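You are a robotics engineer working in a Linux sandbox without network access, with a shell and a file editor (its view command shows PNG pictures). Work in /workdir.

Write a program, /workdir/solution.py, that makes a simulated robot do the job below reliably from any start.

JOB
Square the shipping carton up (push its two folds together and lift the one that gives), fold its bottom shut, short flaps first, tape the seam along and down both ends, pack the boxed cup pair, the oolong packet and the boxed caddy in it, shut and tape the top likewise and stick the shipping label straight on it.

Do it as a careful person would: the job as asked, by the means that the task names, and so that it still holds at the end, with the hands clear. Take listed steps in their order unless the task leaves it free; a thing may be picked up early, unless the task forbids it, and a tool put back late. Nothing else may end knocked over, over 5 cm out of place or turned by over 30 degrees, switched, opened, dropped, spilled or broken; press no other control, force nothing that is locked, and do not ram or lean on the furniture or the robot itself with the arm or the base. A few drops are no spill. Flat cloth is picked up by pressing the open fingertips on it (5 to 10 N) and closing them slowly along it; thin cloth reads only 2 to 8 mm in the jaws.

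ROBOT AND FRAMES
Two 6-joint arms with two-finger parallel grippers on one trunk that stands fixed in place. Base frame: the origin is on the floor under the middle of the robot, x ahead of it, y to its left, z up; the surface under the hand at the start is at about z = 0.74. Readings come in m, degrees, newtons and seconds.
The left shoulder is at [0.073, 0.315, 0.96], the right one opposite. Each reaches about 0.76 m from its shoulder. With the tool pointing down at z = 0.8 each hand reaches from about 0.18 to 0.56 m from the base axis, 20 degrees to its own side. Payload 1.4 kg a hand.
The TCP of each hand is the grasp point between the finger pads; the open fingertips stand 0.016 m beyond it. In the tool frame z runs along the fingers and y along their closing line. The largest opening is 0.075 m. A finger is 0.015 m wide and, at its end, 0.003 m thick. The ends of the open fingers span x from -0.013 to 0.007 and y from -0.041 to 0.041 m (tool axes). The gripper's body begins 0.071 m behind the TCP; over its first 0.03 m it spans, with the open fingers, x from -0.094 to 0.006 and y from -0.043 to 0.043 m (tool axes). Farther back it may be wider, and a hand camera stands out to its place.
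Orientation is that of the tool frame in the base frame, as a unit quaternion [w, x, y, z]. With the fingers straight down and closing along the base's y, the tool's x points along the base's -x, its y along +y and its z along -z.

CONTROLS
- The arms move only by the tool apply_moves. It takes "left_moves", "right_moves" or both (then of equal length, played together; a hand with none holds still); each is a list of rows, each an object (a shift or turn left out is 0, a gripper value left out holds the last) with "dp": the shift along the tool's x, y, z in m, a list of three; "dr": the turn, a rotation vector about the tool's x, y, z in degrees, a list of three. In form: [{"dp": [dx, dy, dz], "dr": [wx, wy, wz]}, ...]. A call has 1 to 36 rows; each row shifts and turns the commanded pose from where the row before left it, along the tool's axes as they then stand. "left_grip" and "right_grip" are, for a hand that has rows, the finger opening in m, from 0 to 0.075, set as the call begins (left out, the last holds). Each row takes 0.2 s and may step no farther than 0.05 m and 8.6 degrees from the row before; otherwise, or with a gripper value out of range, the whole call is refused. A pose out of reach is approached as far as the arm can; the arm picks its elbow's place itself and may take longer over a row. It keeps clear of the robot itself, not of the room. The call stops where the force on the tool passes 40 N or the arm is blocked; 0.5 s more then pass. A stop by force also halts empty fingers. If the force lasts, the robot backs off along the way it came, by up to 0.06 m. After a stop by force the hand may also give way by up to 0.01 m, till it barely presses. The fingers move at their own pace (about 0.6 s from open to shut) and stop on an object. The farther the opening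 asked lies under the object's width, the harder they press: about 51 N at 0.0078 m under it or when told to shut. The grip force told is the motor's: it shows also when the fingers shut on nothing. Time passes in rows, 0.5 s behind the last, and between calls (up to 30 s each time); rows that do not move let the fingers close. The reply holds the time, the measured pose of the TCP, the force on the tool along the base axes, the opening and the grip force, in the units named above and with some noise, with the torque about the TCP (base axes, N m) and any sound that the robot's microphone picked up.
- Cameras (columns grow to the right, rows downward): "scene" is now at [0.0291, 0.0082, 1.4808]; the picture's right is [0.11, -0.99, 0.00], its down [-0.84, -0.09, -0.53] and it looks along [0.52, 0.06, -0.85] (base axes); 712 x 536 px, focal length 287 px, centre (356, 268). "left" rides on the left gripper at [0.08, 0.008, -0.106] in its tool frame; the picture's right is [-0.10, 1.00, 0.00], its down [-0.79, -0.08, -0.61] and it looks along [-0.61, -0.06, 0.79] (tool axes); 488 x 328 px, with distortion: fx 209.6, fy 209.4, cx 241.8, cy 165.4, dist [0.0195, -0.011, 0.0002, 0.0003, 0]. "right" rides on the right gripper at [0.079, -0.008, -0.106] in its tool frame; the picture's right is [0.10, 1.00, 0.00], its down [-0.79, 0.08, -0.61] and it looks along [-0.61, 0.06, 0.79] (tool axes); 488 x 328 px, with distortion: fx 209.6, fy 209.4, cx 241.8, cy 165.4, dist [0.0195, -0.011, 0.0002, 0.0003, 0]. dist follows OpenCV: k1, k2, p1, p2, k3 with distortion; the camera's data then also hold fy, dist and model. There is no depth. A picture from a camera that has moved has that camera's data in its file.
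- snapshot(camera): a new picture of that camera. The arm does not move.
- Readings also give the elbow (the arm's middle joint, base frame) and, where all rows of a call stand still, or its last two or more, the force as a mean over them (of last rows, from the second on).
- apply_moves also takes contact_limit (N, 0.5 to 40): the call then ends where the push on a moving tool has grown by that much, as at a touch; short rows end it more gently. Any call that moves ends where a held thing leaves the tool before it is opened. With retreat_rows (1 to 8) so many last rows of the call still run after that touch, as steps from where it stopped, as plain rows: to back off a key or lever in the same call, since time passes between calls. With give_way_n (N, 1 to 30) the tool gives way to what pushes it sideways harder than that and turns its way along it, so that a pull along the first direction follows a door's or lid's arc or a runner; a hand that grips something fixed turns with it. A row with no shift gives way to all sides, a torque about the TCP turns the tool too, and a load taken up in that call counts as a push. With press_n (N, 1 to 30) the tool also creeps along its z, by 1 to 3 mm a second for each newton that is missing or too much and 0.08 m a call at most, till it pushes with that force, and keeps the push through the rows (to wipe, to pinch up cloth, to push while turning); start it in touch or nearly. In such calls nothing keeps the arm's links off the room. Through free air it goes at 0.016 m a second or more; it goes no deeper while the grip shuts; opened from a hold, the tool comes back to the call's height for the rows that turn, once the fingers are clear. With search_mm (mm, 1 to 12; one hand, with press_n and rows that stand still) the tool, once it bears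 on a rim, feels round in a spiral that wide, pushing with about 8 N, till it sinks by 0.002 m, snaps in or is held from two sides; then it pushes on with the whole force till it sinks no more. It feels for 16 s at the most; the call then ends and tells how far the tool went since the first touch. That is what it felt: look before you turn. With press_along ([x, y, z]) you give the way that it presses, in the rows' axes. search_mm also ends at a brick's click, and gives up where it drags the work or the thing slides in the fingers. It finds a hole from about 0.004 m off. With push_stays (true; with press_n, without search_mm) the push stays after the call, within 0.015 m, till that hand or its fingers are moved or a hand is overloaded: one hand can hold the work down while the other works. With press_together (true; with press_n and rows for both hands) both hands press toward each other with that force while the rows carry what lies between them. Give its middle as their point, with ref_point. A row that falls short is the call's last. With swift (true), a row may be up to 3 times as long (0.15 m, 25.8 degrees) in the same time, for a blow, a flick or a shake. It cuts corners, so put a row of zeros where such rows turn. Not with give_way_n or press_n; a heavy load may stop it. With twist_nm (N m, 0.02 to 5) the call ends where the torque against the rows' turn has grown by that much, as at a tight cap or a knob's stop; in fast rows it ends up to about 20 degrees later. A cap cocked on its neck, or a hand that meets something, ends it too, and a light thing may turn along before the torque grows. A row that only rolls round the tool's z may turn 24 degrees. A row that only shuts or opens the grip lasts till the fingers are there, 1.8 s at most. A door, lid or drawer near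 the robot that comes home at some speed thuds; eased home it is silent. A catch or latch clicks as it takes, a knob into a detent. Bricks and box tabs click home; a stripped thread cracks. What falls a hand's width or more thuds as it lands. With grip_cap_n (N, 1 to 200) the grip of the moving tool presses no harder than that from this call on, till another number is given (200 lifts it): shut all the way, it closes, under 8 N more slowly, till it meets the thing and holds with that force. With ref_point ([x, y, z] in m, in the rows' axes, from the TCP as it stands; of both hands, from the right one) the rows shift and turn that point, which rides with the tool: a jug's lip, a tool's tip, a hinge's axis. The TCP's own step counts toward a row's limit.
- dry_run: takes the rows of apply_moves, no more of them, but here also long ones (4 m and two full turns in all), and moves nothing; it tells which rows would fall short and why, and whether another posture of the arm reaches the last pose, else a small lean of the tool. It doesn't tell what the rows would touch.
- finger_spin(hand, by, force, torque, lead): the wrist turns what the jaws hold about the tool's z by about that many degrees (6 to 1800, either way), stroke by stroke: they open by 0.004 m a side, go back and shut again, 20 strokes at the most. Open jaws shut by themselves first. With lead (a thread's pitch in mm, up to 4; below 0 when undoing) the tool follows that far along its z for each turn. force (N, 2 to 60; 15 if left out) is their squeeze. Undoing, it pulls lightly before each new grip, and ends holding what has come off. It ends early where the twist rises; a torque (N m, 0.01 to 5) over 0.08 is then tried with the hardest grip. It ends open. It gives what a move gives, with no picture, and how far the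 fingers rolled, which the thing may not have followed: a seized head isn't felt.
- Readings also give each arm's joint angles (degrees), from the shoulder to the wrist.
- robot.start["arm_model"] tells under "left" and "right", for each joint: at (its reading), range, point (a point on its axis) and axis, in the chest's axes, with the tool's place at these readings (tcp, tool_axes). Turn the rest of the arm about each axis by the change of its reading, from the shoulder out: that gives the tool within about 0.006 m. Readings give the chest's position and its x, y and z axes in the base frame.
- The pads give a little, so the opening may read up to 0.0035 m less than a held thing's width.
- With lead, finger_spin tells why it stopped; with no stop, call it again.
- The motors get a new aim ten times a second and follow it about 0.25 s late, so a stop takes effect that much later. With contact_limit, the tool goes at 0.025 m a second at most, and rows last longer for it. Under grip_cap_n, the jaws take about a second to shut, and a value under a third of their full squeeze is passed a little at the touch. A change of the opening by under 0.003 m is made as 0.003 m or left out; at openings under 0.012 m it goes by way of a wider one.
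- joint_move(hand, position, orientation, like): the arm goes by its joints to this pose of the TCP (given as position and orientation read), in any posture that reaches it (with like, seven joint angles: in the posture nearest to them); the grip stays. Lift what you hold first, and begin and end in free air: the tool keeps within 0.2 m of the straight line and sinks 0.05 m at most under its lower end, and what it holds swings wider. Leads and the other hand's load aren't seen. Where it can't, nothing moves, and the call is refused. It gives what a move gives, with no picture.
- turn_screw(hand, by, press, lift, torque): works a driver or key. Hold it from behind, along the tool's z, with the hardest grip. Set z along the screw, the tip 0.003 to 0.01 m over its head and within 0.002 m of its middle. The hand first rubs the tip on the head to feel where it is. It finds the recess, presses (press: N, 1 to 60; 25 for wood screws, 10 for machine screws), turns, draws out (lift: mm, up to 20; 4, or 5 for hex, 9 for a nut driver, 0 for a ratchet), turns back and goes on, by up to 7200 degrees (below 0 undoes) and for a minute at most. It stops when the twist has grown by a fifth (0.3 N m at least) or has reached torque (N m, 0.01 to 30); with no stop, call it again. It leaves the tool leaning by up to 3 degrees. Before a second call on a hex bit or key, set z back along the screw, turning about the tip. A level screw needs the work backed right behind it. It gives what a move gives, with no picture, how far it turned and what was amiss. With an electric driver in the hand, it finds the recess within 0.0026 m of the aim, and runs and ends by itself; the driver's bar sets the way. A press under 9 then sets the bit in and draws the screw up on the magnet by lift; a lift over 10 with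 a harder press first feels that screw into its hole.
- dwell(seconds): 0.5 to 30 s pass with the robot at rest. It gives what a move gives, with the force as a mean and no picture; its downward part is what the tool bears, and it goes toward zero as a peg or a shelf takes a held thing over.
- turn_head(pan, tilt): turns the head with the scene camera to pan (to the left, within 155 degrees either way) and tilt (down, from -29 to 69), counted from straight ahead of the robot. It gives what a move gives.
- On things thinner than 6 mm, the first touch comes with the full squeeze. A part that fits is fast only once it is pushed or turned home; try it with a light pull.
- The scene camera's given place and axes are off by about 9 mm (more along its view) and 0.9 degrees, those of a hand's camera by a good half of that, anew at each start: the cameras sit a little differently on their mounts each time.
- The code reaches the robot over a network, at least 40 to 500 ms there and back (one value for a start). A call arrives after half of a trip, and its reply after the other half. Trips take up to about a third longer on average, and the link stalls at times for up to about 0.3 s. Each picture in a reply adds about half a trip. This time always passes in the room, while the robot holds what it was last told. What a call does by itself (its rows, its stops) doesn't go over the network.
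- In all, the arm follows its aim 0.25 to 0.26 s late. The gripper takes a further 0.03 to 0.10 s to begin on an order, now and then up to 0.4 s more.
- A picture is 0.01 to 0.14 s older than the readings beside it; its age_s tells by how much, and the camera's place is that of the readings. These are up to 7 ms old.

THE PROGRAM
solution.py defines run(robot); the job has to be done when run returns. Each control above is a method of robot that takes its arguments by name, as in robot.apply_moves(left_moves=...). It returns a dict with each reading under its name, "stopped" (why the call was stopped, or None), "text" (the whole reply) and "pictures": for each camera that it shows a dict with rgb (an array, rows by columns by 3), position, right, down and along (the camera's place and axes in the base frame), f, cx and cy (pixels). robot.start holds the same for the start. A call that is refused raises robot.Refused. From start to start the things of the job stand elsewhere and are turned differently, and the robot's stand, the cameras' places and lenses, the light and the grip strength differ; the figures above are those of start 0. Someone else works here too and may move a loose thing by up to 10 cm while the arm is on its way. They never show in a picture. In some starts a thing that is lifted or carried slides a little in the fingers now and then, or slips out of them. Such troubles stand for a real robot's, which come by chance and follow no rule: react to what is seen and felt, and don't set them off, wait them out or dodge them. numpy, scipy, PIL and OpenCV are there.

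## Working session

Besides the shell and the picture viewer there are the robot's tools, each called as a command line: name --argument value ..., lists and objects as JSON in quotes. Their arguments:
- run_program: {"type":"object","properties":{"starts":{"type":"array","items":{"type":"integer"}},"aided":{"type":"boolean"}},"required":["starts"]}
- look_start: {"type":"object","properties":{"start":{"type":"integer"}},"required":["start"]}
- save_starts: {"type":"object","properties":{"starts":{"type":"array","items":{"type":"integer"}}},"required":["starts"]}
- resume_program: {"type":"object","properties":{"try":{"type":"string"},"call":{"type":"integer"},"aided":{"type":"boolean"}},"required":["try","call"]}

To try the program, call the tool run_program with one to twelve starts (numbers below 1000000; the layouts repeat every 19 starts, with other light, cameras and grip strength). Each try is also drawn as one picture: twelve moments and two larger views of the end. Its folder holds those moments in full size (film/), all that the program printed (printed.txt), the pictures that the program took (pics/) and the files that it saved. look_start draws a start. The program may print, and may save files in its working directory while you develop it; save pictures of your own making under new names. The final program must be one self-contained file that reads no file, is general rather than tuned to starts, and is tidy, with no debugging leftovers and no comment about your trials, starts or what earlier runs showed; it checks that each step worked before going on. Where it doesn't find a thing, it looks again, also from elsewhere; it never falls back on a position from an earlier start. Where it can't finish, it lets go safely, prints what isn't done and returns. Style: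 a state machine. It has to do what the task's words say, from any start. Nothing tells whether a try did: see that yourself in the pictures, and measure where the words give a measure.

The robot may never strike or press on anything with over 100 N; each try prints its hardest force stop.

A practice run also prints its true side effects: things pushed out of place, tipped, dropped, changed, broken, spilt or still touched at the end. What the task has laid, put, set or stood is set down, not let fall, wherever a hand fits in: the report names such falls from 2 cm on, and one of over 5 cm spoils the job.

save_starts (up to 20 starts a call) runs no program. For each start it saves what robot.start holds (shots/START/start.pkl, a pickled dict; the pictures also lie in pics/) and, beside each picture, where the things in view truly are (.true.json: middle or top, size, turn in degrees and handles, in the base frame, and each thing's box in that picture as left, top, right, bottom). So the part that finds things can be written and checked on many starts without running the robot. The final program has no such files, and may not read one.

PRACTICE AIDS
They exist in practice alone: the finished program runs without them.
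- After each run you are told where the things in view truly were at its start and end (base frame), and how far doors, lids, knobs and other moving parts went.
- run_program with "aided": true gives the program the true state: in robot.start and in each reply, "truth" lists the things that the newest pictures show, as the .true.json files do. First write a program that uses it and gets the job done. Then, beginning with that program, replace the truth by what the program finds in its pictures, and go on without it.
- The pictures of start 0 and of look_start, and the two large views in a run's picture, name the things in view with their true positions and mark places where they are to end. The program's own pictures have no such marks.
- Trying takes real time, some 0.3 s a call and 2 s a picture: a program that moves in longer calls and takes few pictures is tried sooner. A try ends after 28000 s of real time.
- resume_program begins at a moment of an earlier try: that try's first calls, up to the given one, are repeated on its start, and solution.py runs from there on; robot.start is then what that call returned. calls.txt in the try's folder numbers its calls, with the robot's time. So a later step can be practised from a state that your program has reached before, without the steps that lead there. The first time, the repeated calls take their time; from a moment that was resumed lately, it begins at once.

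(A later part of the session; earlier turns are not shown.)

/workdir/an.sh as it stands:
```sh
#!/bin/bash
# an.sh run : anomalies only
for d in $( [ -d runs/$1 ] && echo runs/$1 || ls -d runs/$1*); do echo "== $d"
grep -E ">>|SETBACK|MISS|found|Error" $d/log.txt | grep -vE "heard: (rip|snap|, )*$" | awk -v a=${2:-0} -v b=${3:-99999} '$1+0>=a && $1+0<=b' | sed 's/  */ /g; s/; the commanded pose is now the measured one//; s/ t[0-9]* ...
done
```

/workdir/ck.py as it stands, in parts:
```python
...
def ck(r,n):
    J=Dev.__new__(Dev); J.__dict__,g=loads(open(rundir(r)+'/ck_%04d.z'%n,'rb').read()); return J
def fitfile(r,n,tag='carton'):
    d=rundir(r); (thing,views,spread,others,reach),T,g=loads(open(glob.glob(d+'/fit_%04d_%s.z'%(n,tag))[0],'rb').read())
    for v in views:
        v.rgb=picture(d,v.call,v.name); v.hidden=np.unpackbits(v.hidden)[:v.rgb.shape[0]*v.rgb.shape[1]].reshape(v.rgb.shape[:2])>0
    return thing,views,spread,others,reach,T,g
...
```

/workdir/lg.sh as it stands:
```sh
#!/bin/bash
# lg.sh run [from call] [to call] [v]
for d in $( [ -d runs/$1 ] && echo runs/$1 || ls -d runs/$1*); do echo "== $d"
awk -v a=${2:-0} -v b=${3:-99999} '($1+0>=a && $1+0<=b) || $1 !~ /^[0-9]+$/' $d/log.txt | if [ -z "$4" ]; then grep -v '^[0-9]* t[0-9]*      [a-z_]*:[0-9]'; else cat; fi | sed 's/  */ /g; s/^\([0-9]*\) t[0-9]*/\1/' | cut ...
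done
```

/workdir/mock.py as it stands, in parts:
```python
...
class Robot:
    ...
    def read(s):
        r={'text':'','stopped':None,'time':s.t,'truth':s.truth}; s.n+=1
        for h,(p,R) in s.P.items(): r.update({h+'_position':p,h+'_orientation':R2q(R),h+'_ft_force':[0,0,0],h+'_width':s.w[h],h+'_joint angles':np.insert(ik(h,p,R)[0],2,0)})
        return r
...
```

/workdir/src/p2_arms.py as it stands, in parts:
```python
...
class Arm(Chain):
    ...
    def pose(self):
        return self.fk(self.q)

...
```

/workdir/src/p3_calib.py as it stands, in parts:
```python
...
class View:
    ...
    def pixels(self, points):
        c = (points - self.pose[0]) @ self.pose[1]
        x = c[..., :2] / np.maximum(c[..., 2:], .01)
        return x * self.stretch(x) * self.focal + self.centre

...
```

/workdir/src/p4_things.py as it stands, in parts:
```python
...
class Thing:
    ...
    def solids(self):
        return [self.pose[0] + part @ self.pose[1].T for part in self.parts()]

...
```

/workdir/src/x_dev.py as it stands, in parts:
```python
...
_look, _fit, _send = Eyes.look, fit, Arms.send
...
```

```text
truly, parts that move: shipping carton back bottom flap turns from 90 (shut) to 0 (open) degrees: 0 at the start, -1.3 to 90.3 on the way, 90 at the end; shipping carton front bottom flap turns from 90 (shut) to 0 (open) degrees: 0 at the start, 0 to 90.4 on the way, 90 at the end; shipping carton left bottom flap turns from 90 (shut) to 0 (open) degrees: 0 at the start, 0 to 105.8 on the way, 89.7 at the end; shipping carton back wall turns from 90 (shut) to 0 (open) degrees: 178 at the start, 45 to 178 on the way, 90.2 at the end; shipping carton left wall turns from 90 (shut) to 0 (open) degrees: 2 at the start, 2 to 135 on the way, 89.8 at the end; shipping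 carton back top flap turns from 90 (shut) to 0 (open) degrees: 0 at the start, 0 to 90.3 on the way, 90.1 at the end; shipping carton front top flap turns from 90 (shut) to 0 (open) degrees: 0 at the start, -4 to 90.3 on the way, 90.1 at the end; shipping carton left top flap turns from 90 (shut) to 0 (open) degrees: 0 at the start, 0 to 101.3 on the way, 89.8 at the end
packing: what the left hand held has slipped out
the carton is packed, taped and labelled

start 67: the program ran to its end; ended at 1507 s after 818 calls; force stops 0; side effects: none; picture: runs/085_start67/film.png
truly, at the start (base frame, m): shipping carton middle [0.485, 0.075, 0.742], turned -90.0 degrees; boxed cup pair middle [0.584, 0.243, 0.759], turned -38.0 degrees; shipping carton inside top [0.443, 0.075, 0.813], turned -90.0 degrees; oolong packet middle [0.469, 0.321, 0.757], turned 71.0 degrees; boxed caddy middle [0.639, 0.344, 0.76], turned -95.0 degrees; infuser basket middle [0.385, 0.6, 0.758], turned 90.0 degrees; crank handle middle [0.385, 0.679, 0.77], turned 90.0 degrees; millstone lid middle [0.395, 0.51, 0.752], turned 90.0 degrees; parts holder middle [0.385, 0.725, 0.757], turned -90.0 degrees; shipping carton back bottom flap middle [0.401, -0.065, 0.751], turned to 0.0 degrees (shut 90.0, open 0.0); millstone bowl middle [0.525, 0.524, 0.771], turned -30.0 degrees; shipping carton front bottom flap middle [0.401, 0.075, 0.742], turned to 0.0 degrees (shut 90.0, open 0.0); shipping carton back wall middle [0.485, -0.065, 0.751], turned to 178.0 degrees (shut 90.0, open 0.0); shipping carton left bottom flap middle [0.405, 0.105, 0.748], turned to 0.0 degrees (shut 90.0, open 0.0); brewer base middle [0.515, 0.705, 0.749], turned -90.0 degrees; shipping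 carton left wall middle [0.485, 0.105, 0.748], turned to 2.0 degrees (shut 90.0, open 0.0)
truly, at the end (base frame, m): shipping carton middle [0.52, -0.033, 0.79], turned -84.0 degrees; shipping label middle [0.416, -0.045, 0.84], turned 5.0 degrees; tasting cup middle [0.29, -0.5, 0.754], turned 90.0 degrees; tasting cup middle [0.37, -0.5, 0.754], turned 90.0 degrees; tasting cup middle [0.29, -0.58, 0.754], turned 90.0 degrees; millstone lid middle [0.395, 0.51, 0.752], turned 90.0 degrees; tasting cup middle [0.37, -0.58, 0.754], turned 90.0 degrees; tasting cup middle [0.45, -0.5, 0.754], turned 90.0 degrees; infuser basket middle [0.385, 0.6, 0.758], turned 90.0 degrees; tasting cup middle [0.45, -0.58, 0.754], turned 90.0 degrees; red tape gun middle [0.481, -0.289, 0.769], turned 0.0 degrees; shipping carton right wall middle [0.459, -0.142, 0.79], turned to 89.9 degrees (shut 90.0, open 0.0); shipping carton right top flap middle [0.455, -0.106, 0.834], turned to 89.8 degrees (shut 90.0, open 0.0); millstone bowl middle [0.525, 0.524, 0.771], turned -30.0 degrees; little teapot middle [0.539, -0.544, 0.765], turned -82.0 degrees; shipping carton back top flap middle [0.412, -0.044, 0.838], turned to 90.2 degrees (shut 90.0, open 0.0)
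truly, parts that move: shipping carton back bottom flap turns from 90 (shut) to 0 (open) degrees: 0 at the start, 0 to 90.3 on the way, 90 at the end; shipping carton front bottom flap turns from 90 (shut) to 0 (open) degrees: 0 at the start, 0 to 90.3 on the way, 90 at the end; shipping carton back wall turns from 90 (shut) to 0 (open) degrees: 178 at the start, 45 to 178 on the way, 90.1 at the end; shipping carton left bottom flap turns from 90 (shut) to 0 (open) degrees: 0 at the start, 0 to 105 on the way, 89.7 at the end; shipping carton left wall turns from 90 (shut) to 0 (open) degrees: 2 at the start, 2 to 135 on the way, 89.9 at the end; shipping carton left top flap turns from 90 (shut) to 0 (open) degrees: 0 at the start, 0 to 101.3 on the way, 89.8 at the end; shipping carton front top flap turns from 90 (shut) to 0 (open) degrees: 0 at the start, -3.4 to 90.3 on the way, 90.1 at the end; shipping carton right bottom flap turns from 90 (shut) to 0 (open) degrees: -0 at the start, -0 to 106.8 on the way, 89.7 at the end
taping the top: the tape gun is not where it was
the carton is packed, taped and labelled

start 69: the program ran to its end; ended at 2565 s after 1310 calls; force stops 0; side effects: none; picture: runs/085_start69/film.png
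truly, at the start (base frame, m): boxed cup pair middle [0.235, 0.18, 0.759], turned -90.0 degrees; shipping carton inside top [0.293, -0.025, 0.813], turned -90.0 degrees; oolong packet middle [0.317, 0.211, 0.757], turned 65.0 degrees; boxed caddy middle [0.458, 0.201, 0.76], turned -139.0 degrees; shipping label middle [0.528, -0.435, 0.815], turned -90.0 degrees; crank handle middle [0.235, 0.579, 0.77], turned 90.0 degrees; shipping carton back wall middle [0.335, -0.165, 0.751], turned to 178.0 degrees (shut 90.0, open 0.0); infuser basket middle [0.235, 0.5, 0.758], turned 90.0 degrees; millstone bowl middle [0.375, 0.424, 0.771], turned -30.0 degrees; shipping carton back bottom flap middle [0.251, -0.165, 0.751], turned to 0.0 degrees (shut 90.0, open 0.0); brewer base middle [0.365, 0.605, 0.749], turned -90.0 degrees; shipping carton back top flap middle [0.419, -0.165, 0.751], turned to 0.0 degrees (shut 90.0, open 0.0); shipping carton left wall middle [0.335, 0.005, 0.748], turned to 2.0 degrees (shut 90.0, open 0.0); shipping carton front bottom flap middle [0.251, -0.025, 0.742], turned to 0.0 degrees (shut 90.0, open 0.0); shipping carton left bottom flap middle [0.255, 0.005, 0.748], turned to 0.0 degrees (shut 90.0, open 0.0); parts holder middle [0.235, 0.625, 0.757], turned -90.0 degrees
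truly, at the end (base frame, m): shipping carton middle [0.424, -0.083, 0.79], turned -93.0 degrees; shipping label middle [0.316, -0.073, 0.84], turned -4.0 degrees; millstone lid middle [0.245, 0.41, 0.752], turned 90.0 degrees; infuser basket middle [0.235, 0.5, 0.758], turned 90.0 degrees; red tape gun middle [0.333, -0.383, 0.769], turned -4.0 degrees; millstone bowl middle [0.375, 0.424, 0.771], turned -30.0 degrees; crank handle middle [0.235, 0.579, 0.77], turned 90.0 degrees; tasting cup middle [0.22, -0.6, 0.754], turned 90.0 degrees; tasting cup middle [0.14, -0.6, 0.754], turned 90.0 degrees; tasting cup middle [0.3, -0.6, 0.754], turned 90.0 degrees; shipping carton right wall middle [0.346, -0.181, 0.79], turned to 89.9 degrees (shut 90.0, open 0.0); shipping carton right top flap middle [0.349, -0.145, 0.834], turned to 89.8 degrees (shut 90.0, open 0.0); parts holder middle [0.235, 0.625, 0.757], turned -90.0 degrees; brewer base middle [0.365, 0.605, 0.749], turned -90.0 degrees; brewer cup middle [0.465, 0.48, 0.754], turned 90.0 degrees; tasting cup middle [0.22, -0.68, 0.754], turned 90.0 degrees
truly, parts that move: shipping carton back wall turns from 90 (shut) to 0 (open) degrees: 178 at the start, 45 to 178 on the way, 90.1 at the end; shipping carton back bottom flap turns from 90 (shut) to 0 (open) degrees: 0 at the start, -1.1 to 90.3 on the way, 90 at the end; shipping carton back top flap turns from 90 (shut) to 0 (open) degrees: 0 at the start, 0 to 90.4 on the way, 90.1 at the end; shipping carton left wall turns from 90 (shut) to 0 (open) degrees: 2 at the start, 2 to 135 on the way, 89.9 at the end; shipping carton front bottom flap turns from 90 (shut) to 0 (open) degrees: 0 at the start, 0 to 90.4 on the way, 90 at the end; shipping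 carton left bottom flap turns from 90 (shut) to 0 (open) degrees: 0 at the start, 0 to 105.9 on the way, 89.7 at the end; shipping carton left top flap turns from 90 (shut) to 0 (open) degrees: 0 at the start, 0 to 101.4 on the way, 89.8 at the end; shipping carton front top flap turns from 90 (shut) to 0 (open) degrees: 0 at the start, -5 to 90.3 on the way, 90 at the end
squaring the carton: what the left hand held has slipped out
squaring the carton: what the left hand held has slipped out
squaring the carton: the carton has not opened
taping the top: the tape gun was stopped
taping the top: tape is missing on the left end
taping the top: tape is missing on the left end
the carton is packed, taped and labelled

start 70: the program ran to its end; ended at 1185 s after 546 calls; force stops 0; side effects: none; picture: runs/085_start70/film.png
truly, at the start (base frame, m): boxed cup pair middle [0.307, 0.403, 0.759], turned -68.0 degrees; shipping carton inside top [0.272, 0.033, 0.813], turned -90.0 degrees; oolong packet middle [0.216, 0.206, 0.757], turned -74.0 degrees; boxed caddy middle [0.419, 0.283, 0.76], turned 53.0 degrees; shipping label middle [0.537, -0.267, 0.815], turned -90.0 degrees; infuser basket middle [0.235, 0.6, 0.758], turned 90.0 degrees; crank handle middle [0.235, 0.679, 0.77], turned 90.0 degrees; millstone lid middle [0.245, 0.51, 0.752], turned 90.0 degrees; shipping carton front bottom flap middle [0.23, 0.033, 0.742], turned to 0.0 degrees (shut 90.0, open 0.0); shipping carton left bottom flap middle [0.234, 0.063, 0.748], turned to 0.0 degrees (shut 90.0, open 0.0); millstone bowl middle [0.375, 0.524, 0.771], turned -30.0 degrees; shipping carton back bottom flap middle [0.23, -0.107, 0.751], turned to 0.0 degrees (shut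 90.0, open 0.0); shipping carton left wall middle [0.314, 0.063, 0.748], turned to 2.0 degrees (shut 90.0, open 0.0); shipping carton back wall middle [0.313, -0.107, 0.751], turned to 178.0 degrees (shut 90.0, open 0.0); parts holder middle [0.235, 0.725, 0.757], turned -90.0 degrees; brewer base middle [0.365, 0.705, 0.749], turned -90.0 degrees
truly, at the end (base frame, m): shipping carton middle [0.347, -0.184, 0.859], turned -34.0 degrees; boxed cup pair middle [0.431, 0.424, 0.759], turned -59.0 degrees; shipping carton inside top [0.387, -0.125, 0.901], turned -34.0 degrees; oolong packet middle [0.227, 0.314, 0.765], turned -50.0 degrees; boxed caddy middle [0.374, 0.306, 0.76], turned -30.0 degrees; shipping label middle [0.537, -0.267, 0.815], turned -90.0 degrees; millstone lid middle [0.245, 0.51, 0.752], turned 90.0 degrees; tasting cup middle [0.22, -0.5, 0.754], turned 90.0 degrees; tasting cup middle [0.14, -0.5, 0.754], turned 90.0 degrees; tasting cup middle [0.3, -0.5, 0.754], turned 90.0 degrees; infuser basket middle [0.235, 0.6, 0.758], turned 90.0 degrees; millstone bowl middle [0.375, 0.524, 0.771], turned -30.0 degrees; tasting cup middle [0.22, -0.58, 0.754], turned 90.0 degrees; tasting cup middle [0.14, -0.58, 0.754], turned 90.0 degrees; shipping carton front bottom flap middle [0.362, -0.162, 0.93], turned to 50.2 degrees (shut 90.0, open 0.0); red tape gun middle [0.323, -0.272, 0.769], turned 3.0 degrees
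truly, parts that move: shipping carton front bottom flap turns from 90 (shut) to 0 (open) degrees: 0 at the start, 0 to 90.3 on the way, 50.2 at the end; shipping carton left bottom flap turns from 90 (shut) to 0 (open) degrees: 0 at the start, 0 to 104.8 on the way, 86.7 at the end; shipping carton back bottom flap turns from 90 (shut) to 0 (open) degrees: 0 at the start, 0 to 87.3 on the way, 49.9 at the end; shipping carton left wall turns from 90 (shut) to 0 (open) degrees: 2 at the start, 2 to 135 on the way, 89.9 at the end; shipping carton back wall turns from 90 (shut) to 0 (open) degrees: 178 at the start, 45 to 178 on the way, 90.1 at the end; shipping carton left top flap turns from 90 (shut) to 0 (open) degrees: 0 at the start, 0 to 1.5 on the way, 0.8 at the end; shipping carton front top flap turns from 90 (shut) to 0 (open) degrees: 0 at the start, -3.7 to 5.5 on the way, 0.9 at the end; shipping carton back top flap turns from 90 (shut) to 0 (open) degrees: 0 at the start, 0 to 9 on the way, 0.6 at the end
taping the bottom: the tape gun is not where it was
taping the bottom: the tape gun is not where it was
taping the bottom: the tape gun is not where it was
taping the bottom: the tape gun is not where it was
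taping the bottom: the tape gun is not where it was
taping the bottom: the tape gun is not where it was
taping the bottom: the tape gun is not where it was
taping the bottom: the tape gun is not where it was
taping the bottom: the tape gun is not where it was
taping the bottom: the tape gun is not where it was
taping the bottom: the tape gun is not where it was
taping the bottom: the tape gun is not where it was
taping the bottom: the tape gun is not where it was
taping the bottom: the tape gun is not where it was
not done: taping the bottom, packing, folding the top, taping the top, labelling, putting the tape gun back

start 71: the program ran to its end; ended at 1561 s after 831 calls; force stops 0; side effects: none; picture: runs/085_start71/film.png
truly, at the start (base frame, m): shipping carton middle [0.324, 0.212, 0.742], turned -60.0 degrees; boxed cup pair middle [0.287, 0.46, 0.759], turned -79.0 degrees; shipping carton inside top [0.287, 0.191, 0.813], turned -60.0 degrees; oolong packet middle [0.381, 0.47, 0.757], turned 79.0 degrees; boxed caddy middle [0.541, 0.418, 0.76], turned 18.0 degrees; shipping label middle [0.577, -0.243, 0.815], turned -89.0 degrees; shipping carton back bottom flap middle [0.321, 0.049, 0.751], turned to 0.0 degrees (shut 90.0, open 0.0); shipping carton back wall middle [0.394, 0.091, 0.751], turned to 178.0 degrees (shut 90.0, open 0.0); shipping carton left top flap middle [0.378, 0.278, 0.748], turned to 0.0 degrees (shut 90.0, open 0.0); shipping carton front bottom flap middle [0.251, 0.17, 0.742], turned to 0.0 degrees (shut 90.0, open 0.0); shipping carton left bottom flap middle [0.239, 0.198, 0.748], turned to 0.0 degrees (shut 90.0, open 0.0); shipping carton front top flap middle [0.396, 0.254, 0.742], turned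 to 0.0 degrees (shut 90.0, open 0.0); shipping carton left wall middle [0.309, 0.238, 0.748], turned to 2.0 degrees (shut 90.0, open 0.0); millstone lid middle [0.295, 0.61, 0.752], turned 90.0 degrees; millstone bowl middle [0.425, 0.624, 0.771], turned -30.0 degrees; shipping carton back top flap middle [0.466, 0.133, 0.751], turned to 0.0 degrees (shut 90.0, open 0.0)
truly, at the end (base frame, m): shipping carton middle [0.478, 0.034, 0.79], turned -83.0 degrees; shipping label middle [0.367, 0.023, 0.84], turned 8.0 degrees; tasting cup middle [0.19, -0.4, 0.754], turned 90.0 degrees; tasting cup middle [0.27, -0.4, 0.754], turned 90.0 degrees; tasting cup middle [0.19, -0.48, 0.754], turned 90.0 degrees; tasting cup middle [0.27, -0.48, 0.754], turned 90.0 degrees; tasting cup middle [0.35, -0.4, 0.754], turned 90.0 degrees; tasting cup middle [0.35, -0.48, 0.754], turned 90.0 degrees; millstone lid middle [0.295, 0.61, 0.752], turned 90.0 degrees; little teapot middle [0.439, -0.444, 0.765], turned -82.0 degrees; millstone bowl middle [0.425, 0.624, 0.771], turned -30.0 degrees; little teapot lid middle [0.445, -0.56, 0.754], turned 90.0 degrees; red tape gun middle [0.384, -0.187, 0.769], turned 0.0 degrees; infuser basket middle [0.285, 0.7, 0.758], turned 90.0 degrees; shipping carton left wall middle [0.394, 0.126, 0.79], turned to 89.9 degrees (shut 90.0, open 0.0); lined presentation box middle [0.28, -0.7, 0.759], turned -90.0 degrees
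truly, parts that move: shipping carton back bottom flap turns from 90 (shut) to 0 (open) degrees: 0 at the start, 0 to 90.3 on the way, 90 at the end; shipping carton back wall turns from 90 (shut) to 0 (open) degrees: 178 at the start, 45 to 178 on the way, 90.1 at the end; shipping carton left top flap turns from 90 (shut) to 0 (open) degrees: 0 at the start, 0 to 101.3 on the way, 89.8 at the end; shipping carton front bottom flap turns from 90 (shut) to 0 (open) degrees: 0 at the start, 0 to 90.4 on the way, 90 at the end; shipping carton left bottom flap turns from 90 (shut) to 0 (open) degrees: 0 at the start, 0 to 106.2 on the way, 89.7 at the end; shipping carton front top flap turns from 90 (shut) to 0 (open) degrees: 0 at the start, -5.5 to 90.3 on the way, 90.1 at the end; shipping carton left wall turns from 90 (shut) to 0 (open) degrees: 2 at the start, 2 to 135 on the way, 89.9 at the end; shipping carton back top flap turns from 90 (shut) to 0 (open) degrees: 0 at the start, 0 to 90.3 on the way, 90.2 at the end
the carton is packed, taped and labelled

start 73: the program ran to its end; ended at 1921 s after 1078 calls; force stops 0; side effects: none; picture: runs/085_start73/film.png
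truly, at the start (base frame, m): shipping carton middle [0.313, 0.048, 0.742], turned -106.0 degrees; boxed cup pair middle [0.254, 0.289, 0.759], turned 83.0 degrees; shipping carton inside top [0.273, 0.06, 0.813], turned -106.0 degrees; oolong packet middle [0.356, 0.345, 0.757], turned 108.0 degrees; boxed caddy middle [0.407, 0.223, 0.76], turned -2.0 degrees; shipping label middle [0.532, -0.317, 0.815], turned -94.0 degrees; shipping carton back wall middle [0.275, -0.087, 0.751], turned to 178.0 degrees (shut 90.0, open 0.0); shipping carton back bottom flap middle [0.195, -0.064, 0.751], turned to 0.0 degrees (shut 90.0, open 0.0); shipping carton left wall middle [0.322, 0.077, 0.748], turned to 2.0 degrees (shut 90.0, open 0.0); shipping carton front bottom flap middle [0.233, 0.071, 0.742], turned to 0.0 degrees (shut 90.0, open 0.0); shipping carton left bottom flap middle [0.245, 0.099, 0.748], turned to 0.0 degrees (shut 90.0, open 0.0); shipping carton back top flap middle [0.356, -0.109, 0.751], turned to 0.0 degrees (shut 90.0, open 0.0); shipping carton front top flap middle [0.394, 0.025, 0.742], turned to 0.0 degrees (shut 90.0, open 0.0); shipping carton left top flap middle [0.398, 0.055, 0.748], turned to 0.0 degrees (shut 90.0, open 0.0); millstone bowl middle [0.375, 0.524, 0.771], turned -30.0 degrees; carton leaflet middle [0.551, 0.13, 0.886], turned -86.0 degrees
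truly, at the end (base frame, m): shipping carton middle [0.435, -0.074, 0.79], turned -85.0 degrees; shipping label middle [0.33, -0.083, 0.84], turned 4.0 degrees; tasting cup middle [0.22, -0.5, 0.754], turned 90.0 degrees; millstone lid middle [0.245, 0.51, 0.752], turned 90.0 degrees; tasting cup middle [0.14, -0.5, 0.754], turned 90.0 degrees; tasting cup middle [0.3, -0.5, 0.754], turned 90.0 degrees; red tape gun middle [0.342, -0.297, 0.769], turned -2.0 degrees; tasting cup middle [0.22, -0.58, 0.754], turned 90.0 degrees; millstone bowl middle [0.375, 0.524, 0.771], turned -30.0 degrees; infuser basket middle [0.235, 0.6, 0.758], turned 90.0 degrees; tasting cup middle [0.14, -0.58, 0.754], turned 90.0 degrees; tasting cup middle [0.3, -0.58, 0.754], turned 90.0 degrees; little teapot middle [0.389, -0.544, 0.765], turned -82.0 degrees; shipping carton right wall middle [0.372, -0.181, 0.79], turned to 89.9 degrees (shut 90.0, open 0.0); shipping carton right top flap middle [0.369, -0.146, 0.834], turned to 89.9 degrees (shut 90.0, open 0.0); crank handle middle [0.235, 0.679, 0.77], turned 90.0 degrees
truly, parts that move: shipping carton back wall turns from 90 (shut) to 0 (open) degrees: 178 at the start, 45 to 178 on the way, 90.1 at the end; shipping carton back bottom flap turns from 90 (shut) to 0 (open) degrees: 0 at the start, 0 to 90.3 on the way, 90 at the end; shipping carton left wall turns from 90 (shut) to 0 (open) degrees: 2 at the start, 2 to 135 on the way, 89.9 at the end; shipping carton front bottom flap turns from 90 (shut) to 0 (open) degrees: 0 at the start, 0 to 90.3 on the way, 90 at the end; shipping carton left bottom flap turns from 90 (shut) to 0 (open) degrees: 0 at the start, 0 to 106.3 on the way, 89.7 at the end; shipping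 carton back top flap turns from 90 (shut) to 0 (open) degrees: 0 at the start, 0 to 90.4 on the way, 90.2 at the end; shipping carton front top flap turns from 90 (shut) to 0 (open) degrees: 0 at the start, -4.4 to 90.4 on the way, 90.2 at the end; shipping carton left top flap turns from 90 (shut) to 0 (open) degrees: 0 at the start, 0 to 101.4 on the way, 89.9 at the end
taping the top: tape is missing on the right end
taping the top: the carton is not where it was
the carton is packed, taped and labelled

start 75: the program ran to its end; ended at 1492 s after 789 calls; force stops 0; side effects: none; picture: runs/085_start75/film.png
truly, at the start (base frame, m): shipping carton middle [0.379, 0.051, 0.742], turned -82.0 degrees; boxed cup pair middle [0.408, 0.252, 0.759], turned -29.0 degrees; shipping carton inside top [0.337, 0.046, 0.813], turned -82.0 degrees; oolong packet middle [0.519, 0.371, 0.757], turned 176.0 degrees; boxed caddy middle [0.375, 0.407, 0.76], turned -20.0 degrees; shipping label middle [0.578, -0.335, 0.815], turned -90.0 degrees; shipping carton front bottom flap middle [0.296, 0.04, 0.742], turned to 0.0 degrees (shut 90.0, open 0.0); shipping carton left bottom flap middle [0.296, 0.07, 0.748], turned to 0.0 degrees (shut 90.0, open 0.0); shipping carton back bottom flap middle [0.314, -0.099, 0.751], turned to 0.0 degrees (shut 90.0, open 0.0); shipping carton left wall middle [0.375, 0.081, 0.748], turned to 2.0 degrees (shut 90.0, open 0.0); shipping carton back wall middle [0.398, -0.088, 0.751], turned to 178.0 degrees (shut 90.0, open 0.0); millstone lid middle [0.295, 0.51, 0.752], turned 90.0 degrees; millstone bowl middle [0.425, 0.524, 0.771], turned -30.0 degrees; shipping carton left top flap middle [0.455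, 0.091, 0.748], turned to 0.0 degrees (shut 90.0, open 0.0); shipping carton front top flap middle [0.462, 0.062, 0.742], turned to 0.0 degrees (shut 90.0, open 0.0); shipping carton back top flap middle [0.481, -0.077, 0.751], turned to 0.0 degrees (shut 90.0, open 0.0)
truly, at the end (base frame, m): shipping carton middle [0.467, -0.043, 0.79], turned -85.0 degrees; shipping label middle [0.357, -0.055, 0.84], turned 6.0 degrees; tasting cup middle [0.19, -0.5, 0.754], turned 90.0 degrees; tasting cup middle [0.27, -0.5, 0.754], turned 90.0 degrees; millstone lid middle [0.295, 0.51, 0.752], turned 90.0 degrees; tasting cup middle [0.19, -0.58, 0.754], turned 90.0 degrees; tasting cup middle [0.35, -0.5, 0.754], turned 90.0 degrees; tasting cup middle [0.27, -0.58, 0.754], turned 90.0 degrees; infuser basket middle [0.285, 0.6, 0.758], turned 90.0 degrees; millstone bowl middle [0.425, 0.524, 0.771], turned -30.0 degrees; tasting cup middle [0.35, -0.58, 0.754], turned 90.0 degrees; red tape gun middle [0.384, -0.246, 0.769], turned -1.0 degrees; little teapot middle [0.439, -0.544, 0.765], turned -82.0 degrees; shipping carton right wall middle [0.405, -0.151, 0.79], turned to 89.9 degrees (shut 90.0, open 0.0); shipping carton right top flap middle [0.401, -0.116, 0.834], turned to 89.8 degrees (shut 90.0, open 0.0); parts holder middle [0.285, 0.725, 0.757], turned -90.0 degrees
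truly, parts that move: shipping carton front bottom flap turns from 90 (shut) to 0 (open) degrees: 0 at the start, 0 to 90.4 on the way, 90 at the end; shipping carton left bottom flap turns from 90 (shut) to 0 (open) degrees: 0 at the start, 0 to 106.6 on the way, 89.7 at the end; shipping carton back bottom flap turns from 90 (shut) to 0 (open) degrees: 0 at the start, 0 to 90.3 on the way, 90 at the end; shipping carton left wall turns from 90 (shut) to 0 (open) degrees: 2 at the start, 2 to 135 on the way, 89.9 at the end; shipping carton back wall turns from 90 (shut) to 0 (open) degrees: 178 at the start, 45 to 178 on the way, 90.1 at the end; shipping carton left top flap turns from 90 (shut) to 0 (open) degrees: 0 at the start, 0 to 101.3 on the way, 89.8 at the end; shipping carton front top flap turns from 90 (shut) to 0 (open) degrees: 0 at the start, -4.1 to 90.3 on the way, 90.1 at the end; shipping carton back top flap turns from 90 (shut) to 0 (open) degrees: 0 at the start, 0 to 90.3 on the way, 90.1 at the end
the carton is packed, taped and labelled
```

```bash
cd /workdir; N=7 ./an.sh 085_start63;  N=7 ./an.sh 085_start70; ./lg.sh 085_start63 300 335 | cut -c1-200 | head -24; ./lg.sh 085_start70 330 400 | grep -vE "CHECK" | cut -c1-200 | head -30
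```

```text
== runs/085_start63
265 MISS approach/fold_flaps m0.38 n312 moved [0 0 0] carton at [357 64 860] -2 [90 -0 6 -10 -1 3 -4 -3 -1] | err [-44 2 47] yaw 0.0 true [86 -0 0 ? 0 1 -0 1 0] tilt 180
265 SETBACK fold_bottom the carton is not where it was
272 found carton at [360 62 860] -1 [89 45 45 -6 -0 2 -3 -3 -4] | err [-77 1 11] true [86 ? ? ? ? 1 ? ? ?] tilt 180
276 MISS approach/fold_flaps m0.40 n345 moved [0 0 0] carton at [360 62 860] -1 [89 45 45 -6 -0 2 -3 -3 -4] | err [-41 1 47] yaw 0.6 true [86 -0 0 ? 0 1 -0 1 0] tilt 180
276 SETBACK fold_bottom the carton is not where it was
283 found carton at [361 62 860] -1 [89 45 45 -6 -0 1 -3 -3 -5] | err [-76 1 11] true [86 ? ? ? ? 1 ? ? ?] tilt 180
287 MISS approach/fold_flaps m0.40 n339 moved [0 0 0] carton at [361 62 860] -1 [89 45 45 -6 -0 1 -3 -3 -5] | err [-40 1 47] yaw 0.6 true [86 -0 0 ? 0 1 -0 1 0] tilt 180
== runs/085_start70
193 MISS put/carry m0.17 n100 moved [0 0 0] oolong packet at [260 320 757] 120 | err [25 10 -8] yaw -10 tilt 90
231 found oolong packet at [235 311 757] 130 | err [-0 1 -8] yaw 1 tilt 90
291 >> fold_flaps/fold_bottom stopped in row 4 (left hand): the held thing left the tool
350 SETBACK tape_bottom the tape gun is not where it was
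358 found tape gun at [393 -482 769] -50 | err [0 0 0] [0 1 0] yaw 0 tilt 0
383 SETBACK tape_bottom the tape gun is not where it was
391 found tape gun at [397 -469 769] -49 | err [0 0 0] [1 1 0] yaw 0 tilt 0
== runs/085_start63
302 CHECK fold_bottom 1 prepare:1981/fold_flaps
305 found carton at [362 62 860] -1 [89 45 45 -5 -0 -1 -3 -3 -6] | err [-75 0 11] true [86 ? ? ? ? 1 ? ? ?] tilt 180
305 READY folding [362 62 0] -1 ease 1.2
309 MISS approach:1765/fold_flaps m0.40 n329 moved [0 0 0] carton at [362 62 860] -1 [89 45 45 -5 -0 -1 -3 -3 -6] | err [-39 1 47] yaw 0.6 true [86 -0 0 ? 0 1 -0 1 0] tilt 180
309 SETBACK fold_bottom the carton is not where it was
313 CHECK fold_bottom 1 prepare:1981/fold_flaps
316 found carton at [362 62 860] -1 [88 45 45 -4 -0 -1 -3 -3 -6] | err [-75 0 11] true [86 ? ? ? ? 1 ? ? ?] tilt 180
316 READY folding [362 62 0] -1 ease 1.2
320 MISS approach:1765/fold_flaps m0.39 n328 moved [0 0 0] carton at [362 62 860] -1 [88 45 45 -4 -0 -1 -3 -3 -6] | err [-38 1 47] yaw 0.8 true [86 -0 0 ? 0 1 -0 1 0] tilt 180
320 SETBACK fold_bottom the carton is not where it was
324 CHECK fold_bottom 1 prepare:1981/fold_flaps
327 found carton at [363 62 860] -1 [89 45 45 -4 -0 -1 -4 -3 -6] | err [-74 0 11] true [86 ? ? ? ? 1 ? ? ?] tilt 180
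327 READY folding [363 62 0] -1 ease 1.2
331 MISS approach:1765/fold_flaps m0.39 n328 moved [0 0 0] carton at [363 62 860] -1 [89 45 45 -4 -0 -1 -4 -3 -6] | err [-38 1 47] yaw 0.5 true [86 -0 0 ? 0 1 -0 1 0] tilt 180
331 SETBACK fold_bottom the carton is not where it was
335 CHECK fold_bottom 1 prepare:1981/fold_flaps
== runs/085_start70
331 see approach:1765/slide m0.93 n378 moved [-0 0 0] carton at [347 51 860] -10 [88 88 84 52 53 0 0 -6 3] | err [-1 -1 1] yaw 0.4 true [88 88 88 50 52 1 -0 1 2] tilt 90
347 see look_round:1758/prepare m0.99 n158 moved [-2 -2 0] carton at [388 -142 860] 54 [89 88 82 52 53 1 -0 -3 6] | err [-2 0 1] yaw 0.2 true [? ? ? ? 50 ? ? ? ?] tilt 90
347 READY taping [388 -142 0] 54 ease 1.1
350 see approach:1765/take m0.46 n155 moved [19 -1 0] tape gun at [413 -483 769] -47 | err [13 -4 0] [9 -7 0] yaw 3 tilt 0
350 SETBACK tape_bottom the tape gun is not where it was
357 see look_round:1758/prepare m0.99 n162 moved [-0 0 0] carton at [387 -142 860] 54 [89 88 81 52 53 1 -0 -1 7] | err [-2 0 1] yaw 0.2 true [? ? ? ? 50 ? ? ? ?] tilt 90
358 found tape gun at [393 -482 769] -50 | err [0 0 0] [0 1 0] yaw 0 tilt 0
358 carry tape gun to [391 -472 769] -50
361 see approach:1765/take m0.88 n112 moved [0 -1 0] tape gun at [393 -483 769] -50 | err [1 -1 0] [0 -0 0] yaw 0 tilt 0
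369 hold take:1816/carry m0.93 n80 w22 [2 0 1] [-1 -0 -0] tape gun at [399 -486 802] -50 | err [-0 -0 -1] [0 -1 -0] yaw 0 tilt 1
372 hold put:1828/carry m0.92 n79 w22 [-0 0 -1] [-1 -1 -0] tape gun at [391 -472 798] -50 | err [-0 -1 -2] [1 -1 -0] yaw -0 tilt 0
379 see put:1836/carry m0.85 n116 moved [4 3 0] tape gun at [396 -469 769] -49 | err [-1 -0 0] [-0 -0 0] yaw 0 tilt 0
379 READY taping [387 -142 0] 54 ease 1.0
383 see approach:1765/take m0.50 n154 moved [20 -1 0] tape gun at [416 -470 769] -46 | err [12 -4 0] [10 -7 0] yaw 3 tilt 0
383 SETBACK tape_bottom the tape gun is not where it was
390 see look_round:1758/prepare m0.99 n159 moved [-0 0 0] carton at [387 -142 860] 54 [89 88 79 52 53 2 -1 -0 8] | err [-2 0 1] yaw 0.2 true [? ? ? ? 50 ? ? ? ?] tilt 90
391 found tape gun at [397 -469 769] -49 | err [0 0 0] [1 1 0] yaw 0 tilt 0
391 READY taping [387 -142 0] 54 ease 0.9
394 see approach:1765/take m0.51 n154 moved [19 -2 0] tape gun at [416 -470 769] -46 | err [12 -4 0] [10 -8 0] yaw 3 tilt 0
394 SETBACK tape_bottom the tape gun is not where it was
```

```bash
cd /workdir && ./lg.sh 085_start63 235 262 v | cut -c1-210; cat > tmp/sf.py <<'E'
exec(open('/workdir/ck.py').read())
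# sf.py run call tag [truthfit]
r,n,tag=sys.argv[1],int(sys.argv[2]),sys.argv[3]
thing,views,spread,others,reach,T,g=fitfile(r,n,tag)
out=_fit(thing,views,spread,others,reach); print(out.match,out.seen,out.pose[0],out.shape)
ims=[]
for v in views:
    im=v.rgb[:,:,::-1].copy(); im[v.hidden]=im[v.hidden]//2+np.array((60,0,0),np.uint8); S=2
    im=cv2.resize(im,None,fx=S,fy=S,interpolation=cv2.INTER_CUBIC)
    for t,c in ((thing,(0,255,0)),(out,(255,0,255))):
        for s in t.solids(): cv2.polylines(im,[cv2.convexHull((v.pixels(s)*S).astype(np.int32))],True,c,1)
    p=v.pixels(np.vstack(thing.solids()))*S; c=np.clip(p.mean(0).astype(int),(300,240),np.array(im.shape[1::-1])-(300,240)); ims.append(im[c[1]-240:c[1]+240,c[0]-300:c[0]+300])
cv2.imwrite('/workdir/tmp/a.png',np.hstack(ims))
E
python3 tmp/sf.py 085_start70 394 gun
```

```text
== runs/085_start63
235 prepare:1981/roll l[200 403 982] e[-2 -1 -0] [0 -1 0] F[0 -1 -1] w0 r[202 -404 981] e[-2 0 -1] [-0 -0 -0] F[0 1 -2] w0
235 CHECK fold_bottom 0 prepare:1981/roll
236 look_round:1755/prepare 
237 see look_round:1758/prepare m0.98 n129 moved [-1 -3 -0] carton at [374 67 813] 0 [86 0 0 -3 3 2 -1 -0 -2] | err [-0 -0 -0] true [86 -0 ? ? ? ? ? ? ?] tilt 0
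237 READY lambda [374 67 0] 0 ease 1.1
238 approach:1763/roll l[368 209 814] e[-2 2 -5] [1 0 -0] F[-0 1 2] w0 r[369 -76 813] e[-2 -2 -5] [-1 1 -0] F[1 -0 1] w0
241 see approach:1765/roll m0.94 n424 moved [1 0 -0] carton at [374 67 813] 0 [86 -0 -0 -0 1 2 -0 1 -0] | err [0 0 -0] yaw 0.1 true [86 -0 0 0 0 1 -0 0 0] tilt 0
242 approach:1768/roll l[370 209 815] e[1 1 -3] [0 0 -0] F[-1 -1 1] w0 r[373 -75 815] e[1 -1 -3] [-1 -0 -0] F[-2 0 1] w0
243 approach:1769/roll l[369 207 816] e[-1 -0 -2] [0 0 0] F[2 1 -2] w0 r[371 -73 818] e[-0 1 -1] [0 -0 0] F[-1 -0 -2] w0
244 close_in:1936/roll l[368 193 815] e[-2 -1 0] [-1 0 0] F[1 1 -2] w0 r[371 -60 821] e[-1 0 -1] [0 0 0] F[-0 -1 -0] w0
245 close_in:1938/roll l[371 194 817] e[1 0 2] [-0 -0 0] F[-1 -1 -2] w0 r[369 -60 820] e[-2 -1 -2] [-0 1 -0] F[-1 -0 -1] w0
246 close_in:1936/roll l[369 188 813] e[-1 3 -2] [0 0 0] F[2 2 -0] w0 r[369 -55 818] e[-2 -3 -4] [-0 1 -0] F[-1 -2 1] w0
247 roll:2040/fold_bottom l[369 187 814] e[-1 2 -1] [0 0 0] F[0 5 -2] w0 r[370 -54 819] e[-1 -2 -3] [-0 1 -0] F[-2 -6 2] w0
248 roll:2043/fold_bottom l[355 174 855] e[-1 0 -1] [0 0 0] F[2 7 -1] w0 r[355 -66 852] e[-1 -2 -5] [-0 0 -0] F[2 -5 -2] w0
249 roll:2043/fold_bottom l[355 174 892] e[-1 1 -3] [1 0 -0] F[-2 3 -0] w0 r[354 -63 893] e[-1 0 -3] [-0 0 -0] F[-1 -2 -3] w0
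250 roll:2043/fold_bottom l[352 172 900] e[-2 0 -3] [1 0 -1] F[-3 3 -1] w0 r[352 -63 896] e[-2 -1 -7] [-1 1 0] F[-1 -3 1] w0
251 roll:2043/fold_bottom l[355 174 894] e[0 3 -0] [1 -0 0] F[0 6 2] w0 r[356 -64 893] e[1 -3 -1] [-0 0 -0] F[1 -6 2] w0
252 roll:2047/fold_bottom l[359 174 887] e[4 3 19] [-4 -1 1] F[-1 10 6] w0 r[360 -63 886] e[5 -2 18] [4 -1 1] F[0 -10 7] w0
253 roll:2048/fold_bottom l[358 175 875] e[3 4 7] [-2 0 1] F[1 1 2] w0 r[358 -65 874] e[3 -4 6] [2 0 -0] F[0 -1 1] w0
254 roll:2049/fold_bottom l[354 201 872] e[-0 -1 4] [-1 -0 -0] F[-1 -2 0] w0 r[355 -94 865] e[0 -3 -3] [-1 0 -0] F[-0 0 -2] w0
255 watch:1722/roll l[275 191 976] e[-2 -0 -0] [0 -0 -0] F[2 1 1] w0 r[274 -98 955] e[0 -0 1] [-0 -0 -0] F[2 1 1] w0
258 see roll:2052/fold_bottom m0.51 n436 moved [-2 9 0] carton at [358 64 860] -2 [90 -0 6 -9 -1 4 -4 -3 -2] | err [-43 2 47] yaw -0.3 true [86 -0 0 -0 0 1 -0 1 0] tilt 180
259 prepare:1981/fold_flaps l[202 404 977] e[0 0 -5] [-0 1 -0] F[-2 -1 -1] w0 r[203 -404 977] e[-0 -0 -5] [0 1 -0] F[-0 1 -2] w0
259 CHECK fold_bottom 1 prepare:1981/fold_flaps
260 look_round:1755/prepare 
261 see look_round:1758/prepare m0.75 n146 moved [-0 0 0] carton at [357 64 860] -2 [90 -0 6 -10 -1 3 -4 -3 -1] | err [-79 1 11] true [86 ? ? ? ? 1 ? ? ?] tilt 180
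261 READY folding [357 64 0] -2 ease 1.1
262 approach:1763/fold_flaps l[299 209 975] e[-1 2 -5] [0 1 -0] F[-2 -2 -1] w75 r[332 -86 968] e[-1 -3 -6] [-1 1 -0] F[1 0 0] w0
0.5064935064935064 154 [ 0.416 -0.47   0.769] []
```

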